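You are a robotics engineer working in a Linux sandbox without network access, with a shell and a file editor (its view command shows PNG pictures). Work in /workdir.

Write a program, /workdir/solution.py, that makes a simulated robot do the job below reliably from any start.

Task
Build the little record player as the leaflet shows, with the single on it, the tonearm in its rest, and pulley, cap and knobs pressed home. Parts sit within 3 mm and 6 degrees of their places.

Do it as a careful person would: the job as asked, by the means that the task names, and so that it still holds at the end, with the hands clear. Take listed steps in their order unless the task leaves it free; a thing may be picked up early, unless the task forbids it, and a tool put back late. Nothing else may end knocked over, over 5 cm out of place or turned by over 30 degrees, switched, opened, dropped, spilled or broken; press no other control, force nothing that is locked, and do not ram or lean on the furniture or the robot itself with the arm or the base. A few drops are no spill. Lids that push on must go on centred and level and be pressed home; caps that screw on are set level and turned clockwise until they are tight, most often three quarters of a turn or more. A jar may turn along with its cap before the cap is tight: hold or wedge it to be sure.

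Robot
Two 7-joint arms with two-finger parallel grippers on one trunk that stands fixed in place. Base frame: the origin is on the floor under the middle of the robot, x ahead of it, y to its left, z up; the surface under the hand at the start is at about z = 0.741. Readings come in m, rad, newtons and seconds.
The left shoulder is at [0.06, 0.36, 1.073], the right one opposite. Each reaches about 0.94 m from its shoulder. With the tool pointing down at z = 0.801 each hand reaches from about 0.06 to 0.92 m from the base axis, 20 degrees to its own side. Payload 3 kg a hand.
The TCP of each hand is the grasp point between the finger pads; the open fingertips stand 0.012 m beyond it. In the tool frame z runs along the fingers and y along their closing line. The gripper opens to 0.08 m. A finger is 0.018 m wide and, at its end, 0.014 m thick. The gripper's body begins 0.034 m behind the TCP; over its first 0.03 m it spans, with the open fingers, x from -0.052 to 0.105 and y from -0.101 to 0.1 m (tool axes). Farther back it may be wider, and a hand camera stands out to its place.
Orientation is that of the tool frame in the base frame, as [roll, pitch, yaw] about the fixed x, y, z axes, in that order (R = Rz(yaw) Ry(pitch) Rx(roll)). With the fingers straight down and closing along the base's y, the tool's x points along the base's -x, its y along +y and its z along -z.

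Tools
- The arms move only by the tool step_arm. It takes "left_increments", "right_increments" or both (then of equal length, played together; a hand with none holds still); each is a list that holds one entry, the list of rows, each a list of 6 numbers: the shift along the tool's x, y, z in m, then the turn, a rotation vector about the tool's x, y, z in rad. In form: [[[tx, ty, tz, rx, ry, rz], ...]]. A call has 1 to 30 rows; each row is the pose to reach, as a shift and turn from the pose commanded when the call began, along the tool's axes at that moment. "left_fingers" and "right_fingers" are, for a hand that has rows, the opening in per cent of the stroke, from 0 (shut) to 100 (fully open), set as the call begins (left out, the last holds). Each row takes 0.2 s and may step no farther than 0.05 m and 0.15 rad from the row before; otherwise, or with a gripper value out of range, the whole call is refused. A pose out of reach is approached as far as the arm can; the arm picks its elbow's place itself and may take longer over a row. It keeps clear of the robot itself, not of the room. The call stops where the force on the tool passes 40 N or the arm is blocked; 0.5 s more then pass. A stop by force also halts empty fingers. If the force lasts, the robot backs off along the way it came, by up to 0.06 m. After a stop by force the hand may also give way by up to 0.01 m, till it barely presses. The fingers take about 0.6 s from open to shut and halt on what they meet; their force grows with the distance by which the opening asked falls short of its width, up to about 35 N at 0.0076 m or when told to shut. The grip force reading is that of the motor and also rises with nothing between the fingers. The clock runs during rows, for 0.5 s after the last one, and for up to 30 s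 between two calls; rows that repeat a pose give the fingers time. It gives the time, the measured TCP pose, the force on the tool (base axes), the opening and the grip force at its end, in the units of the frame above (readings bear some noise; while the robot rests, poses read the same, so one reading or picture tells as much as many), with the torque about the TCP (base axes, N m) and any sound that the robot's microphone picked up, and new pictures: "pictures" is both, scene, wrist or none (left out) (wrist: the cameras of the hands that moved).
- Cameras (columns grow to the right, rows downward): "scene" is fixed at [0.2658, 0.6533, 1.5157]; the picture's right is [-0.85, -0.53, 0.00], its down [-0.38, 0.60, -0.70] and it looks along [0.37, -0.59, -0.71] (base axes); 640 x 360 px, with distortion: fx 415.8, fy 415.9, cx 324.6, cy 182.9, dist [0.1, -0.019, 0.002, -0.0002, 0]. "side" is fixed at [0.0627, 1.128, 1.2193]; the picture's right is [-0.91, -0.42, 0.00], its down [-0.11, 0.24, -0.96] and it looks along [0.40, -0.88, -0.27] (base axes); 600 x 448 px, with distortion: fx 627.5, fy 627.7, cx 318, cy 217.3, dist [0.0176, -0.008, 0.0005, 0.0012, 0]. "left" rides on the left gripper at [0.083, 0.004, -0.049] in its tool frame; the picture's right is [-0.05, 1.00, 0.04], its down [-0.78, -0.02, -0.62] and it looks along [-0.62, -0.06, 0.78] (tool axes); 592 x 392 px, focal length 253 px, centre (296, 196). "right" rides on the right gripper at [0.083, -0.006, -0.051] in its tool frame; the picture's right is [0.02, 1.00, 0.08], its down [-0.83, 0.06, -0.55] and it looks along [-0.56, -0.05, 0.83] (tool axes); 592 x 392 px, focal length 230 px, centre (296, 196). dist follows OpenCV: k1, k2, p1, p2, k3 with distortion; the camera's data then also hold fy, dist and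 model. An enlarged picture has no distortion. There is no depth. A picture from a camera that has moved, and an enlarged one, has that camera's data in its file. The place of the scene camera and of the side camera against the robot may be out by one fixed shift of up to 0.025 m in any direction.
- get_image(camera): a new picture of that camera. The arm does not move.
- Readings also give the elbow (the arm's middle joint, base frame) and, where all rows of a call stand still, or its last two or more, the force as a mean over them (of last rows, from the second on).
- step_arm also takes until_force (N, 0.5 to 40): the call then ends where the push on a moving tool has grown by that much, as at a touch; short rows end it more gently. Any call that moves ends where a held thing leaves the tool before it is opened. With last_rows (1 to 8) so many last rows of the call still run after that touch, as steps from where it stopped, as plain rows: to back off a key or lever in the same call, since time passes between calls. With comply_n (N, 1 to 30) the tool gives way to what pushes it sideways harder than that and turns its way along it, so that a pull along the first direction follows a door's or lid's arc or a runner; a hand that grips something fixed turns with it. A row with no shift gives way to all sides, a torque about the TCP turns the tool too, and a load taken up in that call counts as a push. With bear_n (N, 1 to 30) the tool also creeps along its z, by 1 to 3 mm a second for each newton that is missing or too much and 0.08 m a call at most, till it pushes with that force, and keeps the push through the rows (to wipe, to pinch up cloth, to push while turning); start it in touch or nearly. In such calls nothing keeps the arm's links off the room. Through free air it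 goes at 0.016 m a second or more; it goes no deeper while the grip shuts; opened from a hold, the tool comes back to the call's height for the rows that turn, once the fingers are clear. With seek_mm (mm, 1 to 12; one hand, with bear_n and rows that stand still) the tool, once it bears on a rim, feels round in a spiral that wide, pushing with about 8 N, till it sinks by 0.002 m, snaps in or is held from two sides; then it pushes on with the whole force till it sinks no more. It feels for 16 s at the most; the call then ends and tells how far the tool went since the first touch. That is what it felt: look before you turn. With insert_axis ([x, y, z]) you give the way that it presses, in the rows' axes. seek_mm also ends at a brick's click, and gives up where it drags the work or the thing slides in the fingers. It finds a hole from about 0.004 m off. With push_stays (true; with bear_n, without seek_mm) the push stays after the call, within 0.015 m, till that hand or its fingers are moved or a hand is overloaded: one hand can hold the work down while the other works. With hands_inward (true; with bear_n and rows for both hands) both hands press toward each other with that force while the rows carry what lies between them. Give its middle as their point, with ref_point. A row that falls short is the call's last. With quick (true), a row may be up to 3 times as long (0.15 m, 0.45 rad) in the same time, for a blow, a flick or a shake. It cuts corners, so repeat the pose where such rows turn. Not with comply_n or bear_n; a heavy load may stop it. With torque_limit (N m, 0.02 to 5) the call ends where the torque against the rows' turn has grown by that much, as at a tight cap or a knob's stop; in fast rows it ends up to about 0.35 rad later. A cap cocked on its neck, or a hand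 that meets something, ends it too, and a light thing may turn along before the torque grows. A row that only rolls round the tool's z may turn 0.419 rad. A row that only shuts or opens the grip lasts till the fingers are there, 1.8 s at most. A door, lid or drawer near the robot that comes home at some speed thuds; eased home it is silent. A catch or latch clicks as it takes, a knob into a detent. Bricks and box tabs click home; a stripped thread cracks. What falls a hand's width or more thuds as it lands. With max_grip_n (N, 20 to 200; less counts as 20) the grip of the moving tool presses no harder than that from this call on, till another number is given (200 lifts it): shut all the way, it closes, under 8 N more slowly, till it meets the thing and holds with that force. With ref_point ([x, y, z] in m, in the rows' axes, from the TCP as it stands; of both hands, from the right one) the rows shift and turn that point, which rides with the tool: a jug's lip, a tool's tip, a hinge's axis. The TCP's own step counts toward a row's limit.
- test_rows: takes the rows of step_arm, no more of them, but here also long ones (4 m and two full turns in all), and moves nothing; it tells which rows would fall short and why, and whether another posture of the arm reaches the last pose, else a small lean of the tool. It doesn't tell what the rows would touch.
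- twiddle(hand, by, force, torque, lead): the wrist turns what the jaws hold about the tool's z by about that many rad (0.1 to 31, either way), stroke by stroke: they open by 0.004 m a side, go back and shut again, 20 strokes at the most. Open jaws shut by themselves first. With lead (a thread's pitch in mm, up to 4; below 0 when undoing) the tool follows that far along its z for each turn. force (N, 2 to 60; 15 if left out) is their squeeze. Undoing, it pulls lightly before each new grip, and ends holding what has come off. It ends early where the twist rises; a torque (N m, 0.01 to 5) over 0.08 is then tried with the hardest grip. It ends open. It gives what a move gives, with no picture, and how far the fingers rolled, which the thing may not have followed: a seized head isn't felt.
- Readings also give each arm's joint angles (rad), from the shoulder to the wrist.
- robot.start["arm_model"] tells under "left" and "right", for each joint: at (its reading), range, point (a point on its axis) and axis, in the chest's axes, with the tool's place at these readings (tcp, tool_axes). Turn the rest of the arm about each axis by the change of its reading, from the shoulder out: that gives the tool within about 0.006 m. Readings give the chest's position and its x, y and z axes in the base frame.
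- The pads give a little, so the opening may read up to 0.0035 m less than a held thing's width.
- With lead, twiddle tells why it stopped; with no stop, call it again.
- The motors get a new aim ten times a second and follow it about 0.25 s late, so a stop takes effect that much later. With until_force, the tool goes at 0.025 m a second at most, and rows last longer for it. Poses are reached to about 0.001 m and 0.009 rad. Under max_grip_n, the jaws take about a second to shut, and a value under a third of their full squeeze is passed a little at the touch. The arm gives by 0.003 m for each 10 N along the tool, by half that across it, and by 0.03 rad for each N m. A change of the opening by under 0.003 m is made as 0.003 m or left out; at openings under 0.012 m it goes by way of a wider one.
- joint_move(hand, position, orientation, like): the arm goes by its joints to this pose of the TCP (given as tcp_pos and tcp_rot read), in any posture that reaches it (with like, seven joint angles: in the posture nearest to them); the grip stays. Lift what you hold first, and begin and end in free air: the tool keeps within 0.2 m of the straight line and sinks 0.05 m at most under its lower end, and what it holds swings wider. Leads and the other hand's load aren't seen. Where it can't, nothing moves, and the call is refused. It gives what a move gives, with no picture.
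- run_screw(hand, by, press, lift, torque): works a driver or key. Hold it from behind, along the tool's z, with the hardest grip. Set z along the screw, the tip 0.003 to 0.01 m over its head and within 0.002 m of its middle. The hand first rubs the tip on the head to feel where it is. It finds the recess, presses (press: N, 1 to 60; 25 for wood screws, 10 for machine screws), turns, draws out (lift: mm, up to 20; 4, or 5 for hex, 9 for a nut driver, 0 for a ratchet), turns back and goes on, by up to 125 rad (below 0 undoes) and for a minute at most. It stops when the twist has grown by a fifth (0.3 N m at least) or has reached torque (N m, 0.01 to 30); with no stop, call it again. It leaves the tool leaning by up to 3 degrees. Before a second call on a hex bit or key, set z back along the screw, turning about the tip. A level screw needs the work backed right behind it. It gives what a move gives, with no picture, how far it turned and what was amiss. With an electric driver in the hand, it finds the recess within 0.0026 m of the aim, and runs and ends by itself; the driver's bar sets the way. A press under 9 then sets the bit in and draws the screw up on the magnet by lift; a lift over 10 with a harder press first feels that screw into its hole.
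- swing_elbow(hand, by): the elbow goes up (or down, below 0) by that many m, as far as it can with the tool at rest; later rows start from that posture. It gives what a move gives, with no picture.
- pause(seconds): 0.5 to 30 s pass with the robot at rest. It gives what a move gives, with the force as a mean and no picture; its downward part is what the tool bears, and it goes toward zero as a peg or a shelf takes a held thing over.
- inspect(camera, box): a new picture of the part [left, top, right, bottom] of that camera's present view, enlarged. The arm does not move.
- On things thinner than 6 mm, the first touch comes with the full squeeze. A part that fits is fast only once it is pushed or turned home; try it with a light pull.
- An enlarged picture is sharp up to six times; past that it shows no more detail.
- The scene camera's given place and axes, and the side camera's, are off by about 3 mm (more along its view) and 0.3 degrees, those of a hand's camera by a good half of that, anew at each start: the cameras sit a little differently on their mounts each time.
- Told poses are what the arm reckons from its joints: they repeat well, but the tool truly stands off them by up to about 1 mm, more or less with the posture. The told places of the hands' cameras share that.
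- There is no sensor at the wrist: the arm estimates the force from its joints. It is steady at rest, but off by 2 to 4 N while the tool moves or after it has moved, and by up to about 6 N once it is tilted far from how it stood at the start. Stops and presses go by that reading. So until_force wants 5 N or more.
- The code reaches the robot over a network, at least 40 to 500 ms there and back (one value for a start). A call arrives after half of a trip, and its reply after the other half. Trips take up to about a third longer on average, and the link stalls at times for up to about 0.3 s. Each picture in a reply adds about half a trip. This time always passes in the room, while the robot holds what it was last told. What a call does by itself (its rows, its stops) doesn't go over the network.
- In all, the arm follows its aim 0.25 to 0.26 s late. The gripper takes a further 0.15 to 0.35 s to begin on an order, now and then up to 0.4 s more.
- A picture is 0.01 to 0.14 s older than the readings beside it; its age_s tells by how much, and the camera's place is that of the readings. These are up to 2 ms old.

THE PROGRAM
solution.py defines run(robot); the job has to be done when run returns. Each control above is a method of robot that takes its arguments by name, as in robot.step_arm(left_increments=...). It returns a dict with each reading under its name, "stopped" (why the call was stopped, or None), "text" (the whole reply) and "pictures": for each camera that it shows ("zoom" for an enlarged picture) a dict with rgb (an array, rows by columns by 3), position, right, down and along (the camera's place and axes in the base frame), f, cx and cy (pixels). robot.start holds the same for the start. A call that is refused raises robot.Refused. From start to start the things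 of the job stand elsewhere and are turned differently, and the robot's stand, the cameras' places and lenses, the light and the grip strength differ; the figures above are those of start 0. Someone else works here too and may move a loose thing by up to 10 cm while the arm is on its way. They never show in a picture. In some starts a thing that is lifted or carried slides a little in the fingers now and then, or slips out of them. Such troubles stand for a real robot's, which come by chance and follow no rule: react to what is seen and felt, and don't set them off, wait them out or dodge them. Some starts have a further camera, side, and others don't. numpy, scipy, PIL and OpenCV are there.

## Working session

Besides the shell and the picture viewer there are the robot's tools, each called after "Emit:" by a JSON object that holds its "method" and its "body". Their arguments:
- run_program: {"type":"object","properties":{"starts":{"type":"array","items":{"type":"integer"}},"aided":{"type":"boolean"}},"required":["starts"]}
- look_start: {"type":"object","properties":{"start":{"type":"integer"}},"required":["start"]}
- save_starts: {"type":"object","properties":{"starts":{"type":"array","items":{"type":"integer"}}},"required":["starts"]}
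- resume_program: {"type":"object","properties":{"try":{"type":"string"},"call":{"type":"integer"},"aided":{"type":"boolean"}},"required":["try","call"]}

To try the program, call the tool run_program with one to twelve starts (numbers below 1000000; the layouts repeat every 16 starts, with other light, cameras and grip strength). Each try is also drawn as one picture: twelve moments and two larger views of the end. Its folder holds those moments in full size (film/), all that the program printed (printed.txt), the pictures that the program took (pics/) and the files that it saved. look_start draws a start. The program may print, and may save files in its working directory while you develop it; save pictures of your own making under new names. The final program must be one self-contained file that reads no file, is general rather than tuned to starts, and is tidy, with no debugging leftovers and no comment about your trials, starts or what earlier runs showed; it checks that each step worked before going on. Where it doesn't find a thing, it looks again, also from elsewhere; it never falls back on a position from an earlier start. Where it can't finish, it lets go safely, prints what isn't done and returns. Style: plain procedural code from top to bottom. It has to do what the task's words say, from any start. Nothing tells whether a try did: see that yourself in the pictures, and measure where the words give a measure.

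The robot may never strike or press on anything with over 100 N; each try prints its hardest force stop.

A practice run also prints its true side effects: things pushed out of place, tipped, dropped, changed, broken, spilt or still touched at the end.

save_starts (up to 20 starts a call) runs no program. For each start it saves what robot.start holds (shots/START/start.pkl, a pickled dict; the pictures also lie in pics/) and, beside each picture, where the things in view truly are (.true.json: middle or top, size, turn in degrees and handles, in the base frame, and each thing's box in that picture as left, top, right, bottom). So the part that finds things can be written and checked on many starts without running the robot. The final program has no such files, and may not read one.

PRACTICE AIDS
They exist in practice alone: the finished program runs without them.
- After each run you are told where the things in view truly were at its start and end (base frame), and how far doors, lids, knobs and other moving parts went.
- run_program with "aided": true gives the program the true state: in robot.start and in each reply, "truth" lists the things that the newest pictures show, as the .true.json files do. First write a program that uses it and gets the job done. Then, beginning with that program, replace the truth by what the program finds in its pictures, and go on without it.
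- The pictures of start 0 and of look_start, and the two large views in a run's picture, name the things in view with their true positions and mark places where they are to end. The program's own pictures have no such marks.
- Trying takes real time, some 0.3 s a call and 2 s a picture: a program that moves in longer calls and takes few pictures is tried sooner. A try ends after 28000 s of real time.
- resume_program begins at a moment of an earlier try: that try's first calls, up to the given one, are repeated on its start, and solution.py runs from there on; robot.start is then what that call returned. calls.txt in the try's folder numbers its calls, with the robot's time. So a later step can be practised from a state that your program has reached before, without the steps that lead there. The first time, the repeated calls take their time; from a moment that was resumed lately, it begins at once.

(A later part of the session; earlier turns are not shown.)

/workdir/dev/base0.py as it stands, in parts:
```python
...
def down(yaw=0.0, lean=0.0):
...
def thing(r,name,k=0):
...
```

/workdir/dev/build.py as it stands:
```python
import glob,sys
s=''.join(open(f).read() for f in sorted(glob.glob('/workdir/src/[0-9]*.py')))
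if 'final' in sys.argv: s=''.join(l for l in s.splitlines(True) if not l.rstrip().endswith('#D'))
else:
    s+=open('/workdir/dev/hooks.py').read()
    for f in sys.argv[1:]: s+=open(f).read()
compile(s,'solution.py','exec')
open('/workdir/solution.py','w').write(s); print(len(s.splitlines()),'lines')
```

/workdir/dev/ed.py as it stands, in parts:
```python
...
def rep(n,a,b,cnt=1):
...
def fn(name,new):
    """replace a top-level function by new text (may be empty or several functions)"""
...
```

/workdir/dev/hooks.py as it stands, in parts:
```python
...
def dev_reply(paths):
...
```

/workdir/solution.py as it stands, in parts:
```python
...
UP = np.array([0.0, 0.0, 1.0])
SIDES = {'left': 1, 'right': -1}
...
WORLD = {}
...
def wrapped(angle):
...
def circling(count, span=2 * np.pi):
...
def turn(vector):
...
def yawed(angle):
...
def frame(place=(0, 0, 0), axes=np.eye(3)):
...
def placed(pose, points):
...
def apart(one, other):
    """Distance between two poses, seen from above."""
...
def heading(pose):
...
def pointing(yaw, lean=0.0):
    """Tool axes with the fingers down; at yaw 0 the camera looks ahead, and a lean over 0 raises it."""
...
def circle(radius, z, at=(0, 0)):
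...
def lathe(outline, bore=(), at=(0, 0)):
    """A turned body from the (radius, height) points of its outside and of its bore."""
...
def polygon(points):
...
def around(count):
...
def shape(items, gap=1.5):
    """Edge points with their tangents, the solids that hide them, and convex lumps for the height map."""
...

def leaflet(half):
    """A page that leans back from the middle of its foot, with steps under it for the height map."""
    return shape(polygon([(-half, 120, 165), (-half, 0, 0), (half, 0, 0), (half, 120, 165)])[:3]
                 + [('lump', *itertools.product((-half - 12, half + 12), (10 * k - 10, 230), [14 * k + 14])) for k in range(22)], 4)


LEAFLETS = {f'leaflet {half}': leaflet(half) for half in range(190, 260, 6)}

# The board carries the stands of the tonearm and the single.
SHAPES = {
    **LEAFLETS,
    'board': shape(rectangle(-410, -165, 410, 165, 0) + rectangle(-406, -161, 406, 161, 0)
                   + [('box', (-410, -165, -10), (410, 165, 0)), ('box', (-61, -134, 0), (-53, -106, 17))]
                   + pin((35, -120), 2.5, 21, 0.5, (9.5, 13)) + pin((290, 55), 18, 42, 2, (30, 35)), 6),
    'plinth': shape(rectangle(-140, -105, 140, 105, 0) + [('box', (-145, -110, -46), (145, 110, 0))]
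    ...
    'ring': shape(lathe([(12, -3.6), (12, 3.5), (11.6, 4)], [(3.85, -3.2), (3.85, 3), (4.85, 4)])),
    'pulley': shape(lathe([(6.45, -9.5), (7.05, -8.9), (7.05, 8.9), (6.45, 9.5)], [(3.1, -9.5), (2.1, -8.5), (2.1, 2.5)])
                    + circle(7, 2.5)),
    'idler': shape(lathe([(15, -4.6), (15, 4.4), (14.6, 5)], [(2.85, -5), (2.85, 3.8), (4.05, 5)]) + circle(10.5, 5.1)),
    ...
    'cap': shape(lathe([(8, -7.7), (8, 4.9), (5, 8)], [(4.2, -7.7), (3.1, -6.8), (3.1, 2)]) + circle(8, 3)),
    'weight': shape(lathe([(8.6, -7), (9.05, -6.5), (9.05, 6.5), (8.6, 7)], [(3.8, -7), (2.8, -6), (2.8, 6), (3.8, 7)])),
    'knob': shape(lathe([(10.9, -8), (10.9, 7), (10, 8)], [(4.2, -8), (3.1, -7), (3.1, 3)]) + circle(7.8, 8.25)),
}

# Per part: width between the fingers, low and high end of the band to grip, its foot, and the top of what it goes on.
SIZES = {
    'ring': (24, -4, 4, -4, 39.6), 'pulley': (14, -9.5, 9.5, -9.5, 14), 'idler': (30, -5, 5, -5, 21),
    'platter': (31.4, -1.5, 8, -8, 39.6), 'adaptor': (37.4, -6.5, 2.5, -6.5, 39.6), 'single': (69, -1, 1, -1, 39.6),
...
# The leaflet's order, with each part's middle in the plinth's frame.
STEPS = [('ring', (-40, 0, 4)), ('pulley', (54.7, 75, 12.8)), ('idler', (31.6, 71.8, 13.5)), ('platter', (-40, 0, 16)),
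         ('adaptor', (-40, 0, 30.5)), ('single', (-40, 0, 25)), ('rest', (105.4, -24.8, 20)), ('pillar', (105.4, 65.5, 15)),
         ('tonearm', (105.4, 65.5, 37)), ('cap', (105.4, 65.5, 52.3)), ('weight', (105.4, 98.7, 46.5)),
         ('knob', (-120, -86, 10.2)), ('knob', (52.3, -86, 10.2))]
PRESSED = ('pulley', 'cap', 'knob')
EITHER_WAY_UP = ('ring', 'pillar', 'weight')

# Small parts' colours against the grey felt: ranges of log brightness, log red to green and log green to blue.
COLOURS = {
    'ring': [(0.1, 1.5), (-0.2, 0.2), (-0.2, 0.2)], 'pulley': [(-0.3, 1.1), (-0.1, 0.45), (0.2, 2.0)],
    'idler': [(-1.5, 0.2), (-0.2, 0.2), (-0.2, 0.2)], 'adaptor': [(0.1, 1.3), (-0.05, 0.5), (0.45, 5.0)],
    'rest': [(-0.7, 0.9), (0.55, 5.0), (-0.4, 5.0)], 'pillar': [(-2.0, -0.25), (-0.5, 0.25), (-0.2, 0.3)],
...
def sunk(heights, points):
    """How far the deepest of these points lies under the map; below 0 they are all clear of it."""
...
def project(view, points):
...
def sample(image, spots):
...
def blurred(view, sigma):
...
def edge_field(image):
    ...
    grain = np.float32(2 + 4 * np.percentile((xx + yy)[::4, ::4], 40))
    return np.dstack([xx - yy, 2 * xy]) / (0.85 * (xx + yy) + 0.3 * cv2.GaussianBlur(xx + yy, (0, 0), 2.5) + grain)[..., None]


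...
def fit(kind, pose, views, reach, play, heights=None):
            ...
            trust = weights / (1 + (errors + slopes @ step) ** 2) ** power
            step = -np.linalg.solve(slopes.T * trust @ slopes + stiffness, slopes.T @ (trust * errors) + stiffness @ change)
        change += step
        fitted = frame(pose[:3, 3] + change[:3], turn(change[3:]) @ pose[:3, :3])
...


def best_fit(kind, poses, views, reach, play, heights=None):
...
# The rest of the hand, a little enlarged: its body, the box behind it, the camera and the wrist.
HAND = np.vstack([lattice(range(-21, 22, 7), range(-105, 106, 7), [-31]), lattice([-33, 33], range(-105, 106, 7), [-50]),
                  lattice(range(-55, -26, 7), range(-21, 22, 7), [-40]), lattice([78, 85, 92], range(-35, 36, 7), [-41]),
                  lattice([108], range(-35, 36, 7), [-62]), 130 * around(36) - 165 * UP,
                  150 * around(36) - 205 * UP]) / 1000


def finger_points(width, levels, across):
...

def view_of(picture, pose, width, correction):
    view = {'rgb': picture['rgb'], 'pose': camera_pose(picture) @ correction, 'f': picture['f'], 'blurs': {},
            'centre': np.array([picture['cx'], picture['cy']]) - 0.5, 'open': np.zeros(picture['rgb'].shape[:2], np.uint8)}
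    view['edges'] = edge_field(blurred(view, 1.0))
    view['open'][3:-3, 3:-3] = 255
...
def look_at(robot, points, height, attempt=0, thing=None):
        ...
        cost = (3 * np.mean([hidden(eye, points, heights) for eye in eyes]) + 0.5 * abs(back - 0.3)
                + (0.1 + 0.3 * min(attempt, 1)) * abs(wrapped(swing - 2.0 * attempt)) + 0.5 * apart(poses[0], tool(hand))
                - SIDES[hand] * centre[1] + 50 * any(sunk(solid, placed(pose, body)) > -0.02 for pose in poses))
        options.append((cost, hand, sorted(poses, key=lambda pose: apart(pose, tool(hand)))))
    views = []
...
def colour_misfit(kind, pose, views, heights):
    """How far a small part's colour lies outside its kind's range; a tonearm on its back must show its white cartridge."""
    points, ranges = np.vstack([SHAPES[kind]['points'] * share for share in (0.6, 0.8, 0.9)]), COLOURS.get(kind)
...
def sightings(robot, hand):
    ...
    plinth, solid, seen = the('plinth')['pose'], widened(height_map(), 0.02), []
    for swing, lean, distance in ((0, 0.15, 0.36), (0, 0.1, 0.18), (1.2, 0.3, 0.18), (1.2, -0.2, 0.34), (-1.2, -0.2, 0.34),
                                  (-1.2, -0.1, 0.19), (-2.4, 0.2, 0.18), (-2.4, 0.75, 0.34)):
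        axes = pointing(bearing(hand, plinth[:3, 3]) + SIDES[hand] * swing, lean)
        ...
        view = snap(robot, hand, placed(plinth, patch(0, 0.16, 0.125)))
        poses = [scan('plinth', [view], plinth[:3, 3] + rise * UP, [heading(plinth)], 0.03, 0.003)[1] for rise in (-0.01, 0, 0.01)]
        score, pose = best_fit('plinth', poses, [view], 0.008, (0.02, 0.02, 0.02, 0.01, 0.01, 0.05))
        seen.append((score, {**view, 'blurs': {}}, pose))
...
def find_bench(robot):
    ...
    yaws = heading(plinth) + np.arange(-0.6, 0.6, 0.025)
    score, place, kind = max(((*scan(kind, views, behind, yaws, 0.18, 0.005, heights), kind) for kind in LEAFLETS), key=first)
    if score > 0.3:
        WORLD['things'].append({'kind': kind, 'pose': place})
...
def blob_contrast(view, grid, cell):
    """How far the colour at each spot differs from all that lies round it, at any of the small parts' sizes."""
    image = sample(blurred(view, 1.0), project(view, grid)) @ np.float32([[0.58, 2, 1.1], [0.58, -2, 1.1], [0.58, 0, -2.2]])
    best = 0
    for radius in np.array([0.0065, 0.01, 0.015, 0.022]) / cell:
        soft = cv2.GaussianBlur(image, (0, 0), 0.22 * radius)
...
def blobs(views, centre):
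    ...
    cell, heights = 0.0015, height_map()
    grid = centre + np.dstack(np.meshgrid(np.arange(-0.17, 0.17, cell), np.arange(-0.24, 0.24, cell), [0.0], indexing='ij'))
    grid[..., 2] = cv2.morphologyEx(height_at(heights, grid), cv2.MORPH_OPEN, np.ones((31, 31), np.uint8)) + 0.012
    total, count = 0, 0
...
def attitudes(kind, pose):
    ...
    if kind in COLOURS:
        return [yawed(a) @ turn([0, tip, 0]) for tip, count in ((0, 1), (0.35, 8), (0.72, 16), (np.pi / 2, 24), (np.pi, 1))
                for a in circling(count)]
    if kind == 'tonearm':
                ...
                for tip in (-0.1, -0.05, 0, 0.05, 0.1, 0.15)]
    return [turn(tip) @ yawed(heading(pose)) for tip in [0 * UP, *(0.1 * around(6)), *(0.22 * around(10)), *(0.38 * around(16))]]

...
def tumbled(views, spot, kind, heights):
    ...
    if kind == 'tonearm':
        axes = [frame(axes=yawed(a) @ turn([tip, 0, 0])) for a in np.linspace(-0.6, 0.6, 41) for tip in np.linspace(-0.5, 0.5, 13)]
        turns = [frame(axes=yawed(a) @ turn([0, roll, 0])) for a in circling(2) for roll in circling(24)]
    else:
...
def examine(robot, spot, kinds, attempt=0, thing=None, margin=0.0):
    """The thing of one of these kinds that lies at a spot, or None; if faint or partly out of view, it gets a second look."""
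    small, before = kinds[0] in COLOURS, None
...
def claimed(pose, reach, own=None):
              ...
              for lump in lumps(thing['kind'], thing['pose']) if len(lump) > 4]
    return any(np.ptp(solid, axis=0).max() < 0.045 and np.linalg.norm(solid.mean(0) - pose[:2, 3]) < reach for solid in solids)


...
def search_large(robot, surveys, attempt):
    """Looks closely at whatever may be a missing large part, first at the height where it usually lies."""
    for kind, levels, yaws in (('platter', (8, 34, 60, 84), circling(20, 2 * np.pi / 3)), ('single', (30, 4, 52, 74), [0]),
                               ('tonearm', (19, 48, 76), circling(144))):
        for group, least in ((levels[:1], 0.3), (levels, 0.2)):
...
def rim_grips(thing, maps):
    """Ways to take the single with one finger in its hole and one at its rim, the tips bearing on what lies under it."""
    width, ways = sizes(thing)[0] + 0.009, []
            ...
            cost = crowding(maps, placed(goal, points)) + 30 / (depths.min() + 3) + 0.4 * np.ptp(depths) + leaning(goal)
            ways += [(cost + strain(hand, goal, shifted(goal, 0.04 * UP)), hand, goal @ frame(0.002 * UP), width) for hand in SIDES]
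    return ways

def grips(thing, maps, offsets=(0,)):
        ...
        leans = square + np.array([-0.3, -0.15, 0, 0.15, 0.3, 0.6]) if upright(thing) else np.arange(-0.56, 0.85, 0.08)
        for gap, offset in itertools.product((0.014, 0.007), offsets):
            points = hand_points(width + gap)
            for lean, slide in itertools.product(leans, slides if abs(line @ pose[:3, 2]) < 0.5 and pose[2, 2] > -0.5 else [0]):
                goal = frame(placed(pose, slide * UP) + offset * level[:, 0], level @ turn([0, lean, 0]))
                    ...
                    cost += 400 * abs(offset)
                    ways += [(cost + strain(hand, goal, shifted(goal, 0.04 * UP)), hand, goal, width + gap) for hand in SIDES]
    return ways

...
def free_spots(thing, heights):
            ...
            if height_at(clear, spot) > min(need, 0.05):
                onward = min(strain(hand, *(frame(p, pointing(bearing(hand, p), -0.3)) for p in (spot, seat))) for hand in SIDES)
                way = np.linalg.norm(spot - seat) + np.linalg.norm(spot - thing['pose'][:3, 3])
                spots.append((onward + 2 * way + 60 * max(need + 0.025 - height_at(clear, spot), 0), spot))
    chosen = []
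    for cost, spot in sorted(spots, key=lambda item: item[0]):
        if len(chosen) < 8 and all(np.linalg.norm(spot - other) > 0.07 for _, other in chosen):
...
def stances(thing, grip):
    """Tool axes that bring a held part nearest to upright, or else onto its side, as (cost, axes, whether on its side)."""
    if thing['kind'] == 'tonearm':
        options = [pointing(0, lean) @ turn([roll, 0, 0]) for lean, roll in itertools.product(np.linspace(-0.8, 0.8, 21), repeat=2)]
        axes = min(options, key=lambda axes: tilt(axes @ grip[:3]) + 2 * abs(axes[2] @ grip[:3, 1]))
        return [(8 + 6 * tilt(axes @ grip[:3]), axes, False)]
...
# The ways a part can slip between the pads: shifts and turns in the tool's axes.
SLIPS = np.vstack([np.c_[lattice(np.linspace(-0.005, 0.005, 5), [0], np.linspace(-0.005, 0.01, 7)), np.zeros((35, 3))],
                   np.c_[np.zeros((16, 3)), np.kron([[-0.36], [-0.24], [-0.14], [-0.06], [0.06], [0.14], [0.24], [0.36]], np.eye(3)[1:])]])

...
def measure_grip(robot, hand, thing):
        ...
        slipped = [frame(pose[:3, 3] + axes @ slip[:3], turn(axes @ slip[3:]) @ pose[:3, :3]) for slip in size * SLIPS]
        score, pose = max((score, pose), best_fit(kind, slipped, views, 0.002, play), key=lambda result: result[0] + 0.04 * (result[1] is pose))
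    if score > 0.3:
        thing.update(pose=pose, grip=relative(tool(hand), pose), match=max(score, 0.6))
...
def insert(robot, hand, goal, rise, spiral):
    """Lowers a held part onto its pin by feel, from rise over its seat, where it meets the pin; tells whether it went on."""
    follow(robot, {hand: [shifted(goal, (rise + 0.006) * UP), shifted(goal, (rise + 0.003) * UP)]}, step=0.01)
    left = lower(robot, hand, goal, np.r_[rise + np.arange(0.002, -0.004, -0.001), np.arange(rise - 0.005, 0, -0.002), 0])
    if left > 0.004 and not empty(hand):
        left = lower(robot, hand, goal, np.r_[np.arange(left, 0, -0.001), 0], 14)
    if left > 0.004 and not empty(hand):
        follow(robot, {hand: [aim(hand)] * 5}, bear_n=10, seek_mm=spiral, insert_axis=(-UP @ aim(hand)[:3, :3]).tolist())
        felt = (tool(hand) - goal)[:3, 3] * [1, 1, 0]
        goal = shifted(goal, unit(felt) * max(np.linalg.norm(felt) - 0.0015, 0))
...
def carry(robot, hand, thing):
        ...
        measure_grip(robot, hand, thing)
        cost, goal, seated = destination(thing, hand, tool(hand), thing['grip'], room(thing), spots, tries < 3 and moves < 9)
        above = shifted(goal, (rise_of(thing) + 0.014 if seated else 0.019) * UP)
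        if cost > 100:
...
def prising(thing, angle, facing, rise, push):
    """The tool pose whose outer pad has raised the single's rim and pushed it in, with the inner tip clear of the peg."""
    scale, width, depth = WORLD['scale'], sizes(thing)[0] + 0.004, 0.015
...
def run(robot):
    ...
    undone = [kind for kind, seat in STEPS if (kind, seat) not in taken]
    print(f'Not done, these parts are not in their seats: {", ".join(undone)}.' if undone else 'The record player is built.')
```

```bash
cd /workdir && rm -rf /tmp/src_026 && cp -r src /tmp/src_026 && cat > /tmp/tidy1.py <<'EOF'
import sys; sys.path.insert(0,'/workdir/dev')
from ed import *
fn('leaflet','''
def leaflet(half):
    """A page that leans back from the middle of its foot, with steps under it for the height map."""
    edges = polygon([(-half, 120, 165), (-half, 0, 0), (half, 0, 0), (half, 120, 165)])[:3]
    steps = [('lump', *itertools.product((-half - 12, half + 12), (10 * k - 10, 230), [14 * k + 14]))
             for k in range(22)]
    return shape(edges + steps, 4)
''')
rep('10',"""    'pulley': shape(lathe([(6.45, -9.5), (7.05, -8.9), (7.05, 8.9), (6.45, 9.5)], [(3.1, -9.5), (2.1, -8.5), (2.1, 2.5)])
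                    + circle(7, 2.5)),""","""    'pulley': shape(lathe([(6.45, -9.5), (7.05, -8.9), (7.05, 8.9), (6.45, 9.5)],
                          [(3.1, -9.5), (2.1, -8.5), (2.1, 2.5)]) + circle(7, 2.5)),""")
rep('10',"""(9.05, 6.5), (8.6, 7)], [(3.8, -7),""","""(9.05, 6.5), (8.6, 7)],
                          [(3.8, -7),""")
rep('10',"""# Per part: width between the fingers, low and high end of the band to grip, its foot, and the top of what it goes on.
""","""# Per part: width between the fingers, low and high end of the band to grip, its foot, and the top of what it goes on.
# The last three are pieces of the tonearm by which it can be gripped.
""")
rep('10',"""STEPS = [('ring', (-40, 0, 4)), ('pulley', (54.7, 75, 12.8)), ('idler', (31.6, 71.8, 13.5)), ('platter', (-40, 0, 16)),
         ('adaptor', (-40, 0, 30.5)), ('single', (-40, 0, 25)), ('rest', (105.4, -24.8, 20)), ('pillar', (105.4, 65.5, 15)),
         ('tonearm', (105.4, 65.5, 37)), ('cap', (105.4, 65.5, 52.3)), ('weight', (105.4, 98.7, 46.5)),
         ('knob', (-120, -86, 10.2)), ('knob', (52.3, -86, 10.2))]""",
"""STEPS = [
    ('ring', (-40, 0, 4)), ('pulley', (54.7, 75, 12.8)),
    ('idler', (31.6, 71.8, 13.5)),
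    ('platter', (-40, 0, 16)),
    ('adaptor', (-40, 0, 30.5)),
    ('single', (-40, 0, 25)),
    ('rest', (105.4, -24.8, 20)), ('pillar', (105.4, 65.5, 15)),
    ('tonearm', (105.4, 65.5, 37)),
    ('cap', (105.4, 65.5, 52.3)), ('weight', (105.4, 98.7, 46.5)),
    ('knob', (-120, -86, 10.2)), ('knob', (52.3, -86, 10.2)),
]""")
rep('30',"""    return np.dstack([xx - yy, 2 * xy]) / (0.85 * (xx + yy) + 0.3 * cv2.GaussianBlur(xx + yy, (0, 0), 2.5) + grain)[..., None]
""","""    contrast = 0.85 * (xx + yy) + 0.3 * cv2.GaussianBlur(xx + yy, (0, 0), 2.5) + grain
    return np.dstack([xx - yy, 2 * xy]) / contrast[..., None]
""")
rep('30',"""            step = -np.linalg.solve(slopes.T * trust @ slopes + stiffness, slopes.T @ (trust * errors) + stiffness @ change)
""","""            pull = slopes.T @ (trust * errors) + stiffness @ change
            step = -np.linalg.solve(slopes.T * trust @ slopes + stiffness, pull)
""")
rep('40',"""HAND = np.vstack([lattice(range(-21, 22, 7), range(-105, 106, 7), [-31]), lattice([-33, 33], range(-105, 106, 7), [-50]),
                  lattice(range(-55, -26, 7), range(-21, 22, 7), [-40]), lattice([78, 85, 92], range(-35, 36, 7), [-41]),
                  lattice([108], range(-35, 36, 7), [-62]), 130 * around(36) - 165 * UP,
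                  150 * around(36) - 205 * UP]) / 1000""",
"""HAND = np.vstack([
    lattice(range(-21, 22, 7), range(-105, 106, 7), [-31]), lattice([-33, 33], range(-105, 106, 7), [-50]),
    lattice(range(-55, -26, 7), range(-21, 22, 7), [-40]),
    lattice([78, 85, 92], range(-35, 36, 7), [-41]), lattice([108], range(-35, 36, 7), [-62]),
    130 * around(36) - 165 * UP, 150 * around(36) - 205 * UP,
]) / 1000""")
rep('50',"""            'centre': np.array([picture['cx'], picture['cy']]) - 0.5, 'open': np.zeros(picture['rgb'].shape[:2], np.uint8)}""",
"""            'centre': np.array([picture['cx'], picture['cy']]) - 0.5,
            'open': np.zeros(picture['rgb'].shape[:2], np.uint8)}""")
rep('50',"""def view_of(picture, pose, width, correction):
""",'''def view_of(picture, pose, width, correction):
    """A picture with its camera's data, its edges and a mask of what the hand leaves open."""
''')
rep('50',"""                + (0.1 + 0.3 * min(attempt, 1)) * abs(wrapped(swing - 2.0 * attempt)) + 0.5 * apart(poses[0], tool(hand))
                - SIDES[hand] * centre[1] + 50 * any(sunk(solid, placed(pose, body)) > -0.02 for pose in poses))""",
"""                + (0.1 + 0.3 * min(attempt, 1)) * abs(wrapped(swing - 2.0 * attempt))
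                + 0.5 * apart(poses[0], tool(hand)) - SIDES[hand] * centre[1]
                + 50 * any(sunk(solid, placed(pose, body)) > -0.02 for pose in poses))""")
rep('50','''"""How far a small part's colour lies outside its kind's range; a tonearm on its back must show its white cartridge."""''',
'''"""How far a small part's colour lies outside its kind's range; a tonearm on its back shows a white cartridge."""''')
rep('60',"""    for swing, lean, distance in ((0, 0.15, 0.36), (0, 0.1, 0.18), (1.2, 0.3, 0.18), (1.2, -0.2, 0.34), (-1.2, -0.2, 0.34),
                                  (-1.2, -0.1, 0.19), (-2.4, 0.2, 0.18), (-2.4, 0.75, 0.34)):""",
"""    for swing, lean, distance in ((0, 0.15, 0.36), (0, 0.1, 0.18), (1.2, 0.3, 0.18), (1.2, -0.2, 0.34),
                                  (-1.2, -0.2, 0.34), (-1.2, -0.1, 0.19), (-2.4, 0.2, 0.18), (-2.4, 0.75, 0.34)):""")
rep('60',"""0.03, 0.003)[1] for rise in (-0.01, 0, 0.01)]""","""0.03, 0.003)[1]
                 for rise in (-0.01, 0, 0.01)]""")
rep('60',"""    score, place, kind = max(((*scan(kind, views, behind, yaws, 0.18, 0.005, heights), kind) for kind in LEAFLETS), key=first)
""","""    pages = [(*scan(kind, views, behind, yaws, 0.18, 0.005, heights), kind) for kind in LEAFLETS]
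    score, place, kind = max(pages, key=first)
""")
rep('60',"""    image = sample(blurred(view, 1.0), project(view, grid)) @ np.float32([[0.58, 2, 1.1], [0.58, -2, 1.1], [0.58, 0, -2.2]])
    best = 0
""","""    opponents = np.float32([[0.58, 2, 1.1], [0.58, -2, 1.1], [0.58, 0, -2.2]])
    image, best = sample(blurred(view, 1.0), project(view, grid)) @ opponents, 0
""")
rep('60',"""    grid = centre + np.dstack(np.meshgrid(np.arange(-0.17, 0.17, cell), np.arange(-0.24, 0.24, cell), [0.0], indexing='ij'))
""","""    xs, ys = np.arange(-0.17, 0.17, cell), np.arange(-0.24, 0.24, cell)
    grid = centre + np.dstack(np.meshgrid(xs, ys, [0.0], indexing='ij'))
""")
rep('60',"""        return [yawed(a) @ turn([0, tip, 0]) for tip, count in ((0, 1), (0.35, 8), (0.72, 16), (np.pi / 2, 24), (np.pi, 1))
                for a in circling(count)]""","""        tips = (0, 1), (0.35, 8), (0.72, 16), (np.pi / 2, 24), (np.pi, 1)
        return [yawed(a) @ turn([0, tip, 0]) for tip, count in tips for a in circling(count)]""")
rep('60',"""    return [turn(tip) @ yawed(heading(pose)) for tip in [0 * UP, *(0.1 * around(6)), *(0.22 * around(10)), *(0.38 * around(16))]]""",
"""    tips = np.vstack([0 * UP, 0.1 * around(6), 0.22 * around(10), 0.38 * around(16)])
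    return [turn(tip) @ yawed(heading(pose)) for tip in tips]""")
rep('60',"""turn([tip, 0, 0])) for a in np.linspace(-0.6, 0.6, 41) for tip""","""turn([tip, 0, 0]))
                for a in np.linspace(-0.6, 0.6, 41) for tip""")
rep('60','''"""The thing of one of these kinds that lies at a spot, or None; if faint or partly out of view, it gets a second look."""''',
'''"""The thing of one of these kinds at a spot, or None; if faint or partly out of view, it gets a second look."""''')
rep('60',"""    return any(np.ptp(solid, axis=0).max() < 0.045 and np.linalg.norm(solid.mean(0) - pose[:2, 3]) < reach for solid in solids)""",
"""    return any(np.ptp(solid, axis=0).max() < 0.045 and np.linalg.norm(solid.mean(0) - pose[:2, 3]) < reach
               for solid in solids)""")
rep('60',"""circling(20, 2 * np.pi / 3)), ('single', (30, 4, 52, 74), [0]),
                               ('tonearm',""","""circling(20, 2 * np.pi / 3)),
                               ('single', (30, 4, 52, 74), [0]), ('tonearm',""")
rep('70','''"""Ways to take the single with one finger in its hole and one at its rim, the tips bearing on what lies under it."""''',
'''"""Ways to take the single with one finger in its hole and one at its rim, the tips down on what lies under it."""''')
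rep('70',"""goal @ frame(0.002 * UP), width) for hand in SIDES]""","""goal @ frame(0.002 * UP), width)
                     for hand in SIDES]""")
rep('70',"""        for gap, offset in itertools.product((0.014, 0.007), offsets):
            points = hand_points(width + gap)
            for lean, slide in itertools.product(leans, slides if abs(line @ pose[:3, 2]) < 0.5 and pose[2, 2] > -0.5 else [0]):""",
"""        may_slide = abs(line @ pose[:3, 2]) < 0.5 and pose[2, 2] > -0.5
        for gap, offset in itertools.product((0.014, 0.007), offsets):
            points = hand_points(width + gap)
            for lean, slide in itertools.product(leans, slides if may_slide else [0]):""")
rep('70',"""hand, goal, width + gap) for hand in SIDES]""","""hand, goal, width + gap)
                             for hand in SIDES]""")
rep('70',"""-0.3)) for p in (spot, seat))) for hand in SIDES)""","""-0.3)) for p in (spot, seat)))
                             for hand in SIDES)""")
rep('70','''"""Tool axes that bring a held part nearest to upright, or else onto its side, as (cost, axes, whether on its side)."""''',
'''"""Tool axes that bring a held part nearest to upright, or else onto its side, as (cost, axes, on its side)."""''')
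rep('70',"""        options = [pointing(0, lean) @ turn([roll, 0, 0]) for lean, roll in itertools.product(np.linspace(-0.8, 0.8, 21), repeat=2)]
""","""        angles = np.linspace(-0.8, 0.8, 21)
        options = [pointing(0, lean) @ turn([roll, 0, 0]) for lean in angles for roll in angles]
""")
rep('70',"sorted(spots, key=lambda item: item[0])","sorted(spots, key=first)")
rep('80',"""SLIPS = np.vstack([np.c_[lattice(np.linspace(-0.005, 0.005, 5), [0], np.linspace(-0.005, 0.01, 7)), np.zeros((35, 3))],
                   np.c_[np.zeros((16, 3)), np.kron([[-0.36], [-0.24], [-0.14], [-0.06], [0.06], [0.14], [0.24], [0.36]], np.eye(3)[1:])]])""",
"""SLIPS = np.array([(x, 0, z, 0, 0, 0) for x in np.linspace(-0.005, 0.005, 5) for z in np.linspace(-0.005, 0.01, 7)]
                 + [(0, 0, 0, *(angle * axis)) for angle in (-0.36, -0.24, -0.14, -0.06, 0.06, 0.14, 0.24, 0.36)
                    for axis in np.eye(3)[1:]])""")
rep('80',"""        score, pose = max((score, pose), best_fit(kind, slipped, views, 0.002, play), key=lambda result: result[0] + 0.04 * (result[1] is pose))
""","""        rival = best_fit(kind, slipped, views, 0.002, play)
        if rival[0] > score + 0.04:
            score, pose = rival
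""")
rep('80','''"""Lowers a held part onto its pin by feel, from rise over its seat, where it meets the pin; tells whether it went on."""''',
'''"""Lowers a held part by feel onto its pin, which it meets at rise over its seat; tells whether it went on."""''')
rep('80',"""    left = lower(robot, hand, goal, np.r_[rise + np.arange(0.002, -0.004, -0.001), np.arange(rise - 0.005, 0, -0.002), 0])
""","""    heights = np.r_[rise + np.arange(0.002, -0.004, -0.001), np.arange(rise - 0.005, 0, -0.002), 0]
    left = lower(robot, hand, goal, heights)
""")
rep('80',"""        follow(robot, {hand: [aim(hand)] * 5}, bear_n=10, seek_mm=spiral, insert_axis=(-UP @ aim(hand)[:3, :3]).tolist())
""","""        down = -UP @ aim(hand)[:3, :3]
        follow(robot, {hand: [aim(hand)] * 5}, bear_n=10, seek_mm=spiral, insert_axis=down.tolist())
""")
rep('80',"""        cost, goal, seated = destination(thing, hand, tool(hand), thing['grip'], room(thing), spots, tries < 3 and moves < 9)
""","""        may_seat = tries < 3 and moves < 9
        cost, goal, seated = destination(thing, hand, tool(hand), thing['grip'], room(thing), spots, may_seat)
""")
rep('85','''"""The tool pose whose outer pad has raised the single's rim and pushed it in, with the inner tip clear of the peg."""''',
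'''"""The tool pose whose outer pad has raised the single's rim and pushed it in, the inner tip clear of the peg."""''')
rep('90',"""    print(f'Not done, these parts are not in their seats: {", ".join(undone)}.' if undone else 'The record player is built.')""",
"""    if undone:
        print('Not done, these parts are not in their seats:', ', '.join(undone))
    else:
        print('The record player is built.')""")
EOF
python /tmp/tidy1.py && python dev/build.py final && awk 'length>120{print FNR": "$0}' solution.py; grep -n "follow(robot" solution.py | wc -l; grep -n "follow(robot" solution.py | grep -v "{hand: "
```

```text
1701 lines
19
584:def follow(robot, paths, step=0.04, width=None, **options):
```

```bash
cd /workdir && cat > /tmp/tidy2.py <<'EOF'
import sys,re,glob; sys.path.insert(0,'/workdir/dev')
from ed import *
fn('follow','''
def follow(robot, hand, path, step=0.04, width=None, **options):
    """Takes a hand through these poses; tells whether it got to the end unhindered."""
    poses = [aim(hand)]
    for pose in path:
        count = 1 + int((np.linalg.norm(difference(poses[-1], pose).reshape(2, 3), axis=1) / [step, 0.125]).max())
        poses += [blend(poses[-1], pose, (k + 1) / count) for k in range(count)]
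    if width is not None:
        options[f'{hand}_fingers'] = float(min(width / 0.0008, 100))
    for done in range(1, len(poses), 28):
        rows = poses[done:done + 28]
        options[f'{hand}_increments'] = [[difference(aim(hand), pose).round(6).tolist() for pose in rows]]
        WORLD['now'] = robot.step_arm(**options)
        WORLD['snapped'] |= 'heard: snap' in WORLD['now']['text']
        dev_reply({hand: rows})  #D
        free = not WORLD['now']['stopped'] and near(tool(hand), rows[-1], 0.008, 0.022)
        WORLD['calm'][hand] = WORLD['calm'][hand] + 1 if free and 'bear_n' not in options else 0
        WORLD['aim'][hand] = blend(rows[-1], tool(hand), np.clip(1 / (WORLD['calm'][hand] + 0.5), 0.15, 1))
        if 'left the tool' in WORLD['now']['text']:
            WORLD['now'] = robot.pause(seconds=2)
        if not free:
            return False
    return True
''')
for f in glob.glob('/workdir/src/*.py'):
    s=open(f).read()
    s2=re.sub(r'follow\(robot, \{hand: ([^{}]*)\}',r'follow(robot, hand, \1',s)
    open(f,'w').write(s2)
EOF
python /tmp/tidy2.py && python dev/build.py final && grep -n "follow(robot" solution.py; grep -n "follow" dev/x_*.py; cat dev/x_drop.py
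```

```text
1697 lines
584:def follow(robot, hand, path, step=0.04, width=None, **options):
608:    follow(robot, hand, [aim(hand)] * 2, width=width, max_grip_n=30)
645:    follow(robot, hand, [shifted(aim(hand), max((goal - aim(hand))[2, 3], 0) * UP)])
646:    follow(robot, hand, route(hand, goal))
666:        if follow(robot, hand, route(hand, goal)) and near(tool(hand), goal, 0.005, 0.022):
1371:    follow(robot, hand, [tool(hand)] * 3, width=max(opening(hand), 0.008) + 0.009)
1374:    follow(robot, hand, [back, shifted(back, 0.02 * UP)], step=0.012)
1394:    follow(robot, hand, [shifted(start, max(0.025, clear * on_pin) * UP)], step=0.003 if on_pin else 0.006)
1414:    if not follow(robot, hand, way_down, step=0.007, until_force=9) and not near(tool(hand), goal, 0.0035, 0.03):
1415:        follow(robot, hand, [shifted(goal, 0.04 * back)])
1444:    follow(robot, hand, [shifted(goal, height * UP) for height in heights], until_force=force)
1450:    follow(robot, hand, [shifted(goal, (rise + 0.006) * UP), shifted(goal, (rise + 0.003) * UP)], step=0.01)
1457:        follow(robot, hand, [aim(hand)] * 5, bear_n=10, seek_mm=spiral, insert_axis=down.tolist())
1462:        follow(robot, hand, [shifted(aim(hand), (rise + 0.014 - left) * UP)], step=0.005)
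1518:    follow(robot, hand, [shifted(goal, 0.004 * UP)], step=0.015)
1519:    pressed = not follow(robot, hand, [shifted(goal, -0.02 * UP)], step=0.00125, until_force=force)
1520:    follow(robot, hand, [shifted(aim(hand), 0.05 * UP)], step=0.015)
1577:        follow(robot, hand, [prising(thing, angle, facing, 0, 0.005)], step=0.0005, until_force=5)
1580:        if follow(robot, hand, path, step=0.002, until_force=20):
dev/x_drop.py:18:        follow(robot, {hand: way[:k]})
dev/x_drop.py:19:        follow(robot, {hand: way[k:k + 3]}, width=opening(hand) + 0.008)
dev/x_drop.py:20:        follow(robot, {hand: [aim(hand)] * 2}, width=0)
dev/x_dropn.py:13:        follow(robot, {hand: way[:k]})
dev/x_dropn.py:14:        follow(robot, {hand: way[k:k + 3]}, width=opening(hand) + 0.008)
dev/x_dropn.py:15:        follow(robot, {hand: [aim(hand)] * 2}, width=0)
dev/x_hold.py:11:            follow(robot, {hand: [p]}, step=step); measure_grip(robot, hand, th)
dev/x_prise.py:27:    follow(robot, {hand: [P(0, -0.005)]}, step=0.006, until_force=9)
dev/x_prise.py:28:    follow(robot, {hand: [P(0, 0.006)]}, step=0.0005, until_force=5)
dev/x_prise.py:31:    follow(robot, {hand: [P(r, push + np.interp(r, (0, 0.012, 0.023), (0.001, 0.0015, 0.007))) for r in np.linspace(0, 0.023, 16)]})
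dev/x_prise.py:37:    follow(robot, {hand: [shifted(aim(hand), 0.04 * UP)]}, step=0.004)
dev/x_prise.py:39:    follow(robot, {hand: [shifted(aim(hand), 0.06 * UP), frame(aim(hand)[:3, 3] + [-0.1, 0.1, 0.06], pointing(1.0))]})

# stress test: parts are let fall once on their way
_travel, _mount = travel, mount
DROP = {'rng': None, 'done': set(), 'platter': None}
def travel(robot, hand, goal, alone=True):
    th = WORLD['held']
    if th and id(th) not in DROP['done'] and hand == th['hand'] and apart(goal @ th['grip'], seat_of(th)) < 0.005:
        DROP['done'].add(id(th))
        if DROP['rng'] is None: DROP['rng'] = np.random.default_rng(int(1e7 * abs(robot.start['left_tcp_pos'][0])) + SEED)
        if DROP['rng'].random() > DROP_P.get(th['kind'], DROP_P['*']): return _travel(robot, hand, goal, alone)
        for other in SIDES:
            if other != hand: _travel(robot, other, parked(other), False)
        way = route(hand, goal); k = DROP['rng'].integers(1, max(len(way) - 3, 2))
        if th['kind'] == 'single':
            p = DROP['platter'][:3, 3] + 0.03 * UP
            c, flat = min(((strain(hand, g), g) for a in circling(12) for g in [frame(p, yawed(a)) @ np.linalg.inv(th['grip'])]), key=first)
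            if c < 50 and DROP['rng'].random() < 0.5: way = route(hand, flat); k = len(way) - 1
        follow(robot, {hand: way[:k]})
        follow(robot, {hand: way[k:k + 3]}, width=opening(hand) + 0.008)
        follow(robot, {hand: [aim(hand)] * 2}, width=0)
        WORLD['now'] = robot.pause(seconds=2)
        log('DROPPED', th['kind'], tool(hand))
        return False
    return _travel(robot, hand, goal, alone)
def mount(robot, thing):
    if thing['kind'] == 'platter': DROP['platter'] = thing['pose']
    if not _mount(robot, thing):
        print('FAILED', thing['kind'], DEV['calls']); log('FAILED', thing['kind'], thing['pose'])
        return thing['kind'] not in ('ring', 'platter', 'adaptor', 'pillar', 'tonearm', 'rest', 'single')
    return True
```

```bash
cd /workdir && sed -i -E 's/follow\(robot, \{hand: ([^{}]*)\}/follow(robot, hand, \1/' dev/x_*.py && python dev/build.py final && python - <<'EOF'
import ast,builtins,sys
src=open('/workdir/solution.py').read(); t=ast.parse(src)
top={n.name for n in t.body if isinstance(n,ast.FunctionDef)}
for n in t.body:
    if isinstance(n,ast.Assign):
        for x in ast.walk(n.targets[0]):
            if isinstance(x,ast.Name): top.add(x.id)
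    if isinstance(n,(ast.Import,ast.ImportFrom)): top|={a.asname or a.name for a in n.names}
used={x.id for x in ast.walk(t) if isinstance(x,ast.Name) and isinstance(x.ctx,ast.Load)}
print('unused top',top-used)
for f in t.body:
    if isinstance(f,ast.FunctionDef):
        st={x.id for x in ast.walk(f) if isinstance(x,ast.Name) and isinstance(x.ctx,ast.Store)}|{a.arg for a in ast.walk(f) if isinstance(a,ast.arg)}|{g.name for g in ast.walk(f) if isinstance(g,ast.FunctionDef) and g is not f}
        ld={x.id for x in ast.walk(f) if isinstance(x,ast.Name) and isinstance(x.ctx,ast.Load)}
        if ld-st-top-set(dir(builtins)): print('undefined',f.name,ld-st-top-set(dir(builtins)))
        if st-ld-{'_'}: print('unused',f.name,st-ld-{'_'})
        if st&top: print('shadow',f.name,st&top)
sys.path.insert(0,'/workdir'); import solution, importlib.util, numpy as np
sp=importlib.util.spec_from_file_location('o','/tmp/sol_026.py'); o=importlib.util.module_from_spec(sp); sp.loader.exec_module(o)
print(np.abs(o.SLIPS-solution.SLIPS).max(), np.abs(o.HAND-solution.HAND).max(), o.STEPS==solution.STEPS, all(np.array_equal(o.SHAPES[k]['points'],solution.SHAPES[k]['points']) for k in o.SHAPES))
EOF
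cp solution.py /tmp/sol_final1.py; ls runs/026_start58 | grep survey | head -20
```

```text
1697 lines
unused top {'run'}
shadow lathe {'outline'}
shadow prism {'near'}
shadow shape {'lumps'}
shadow route {'lift'}
undefined run {'refusal'}
0.0 0.0 True True
o072_017_survey_ring0.jpg
o072_017_survey_ring1.jpg
o072_018_survey_ring0.jpg
o072_018_survey_ring1.jpg
o072_019_survey_ring0.jpg
o072_019_survey_ring1.jpg
o072_020_survey_ring0.jpg
o072_020_survey_ring1.jpg
o072_021_survey_ring0.jpg
o072_021_survey_ring1.jpg
o072_022_survey_ring0.jpg
o072_022_survey_ring1.jpg
```

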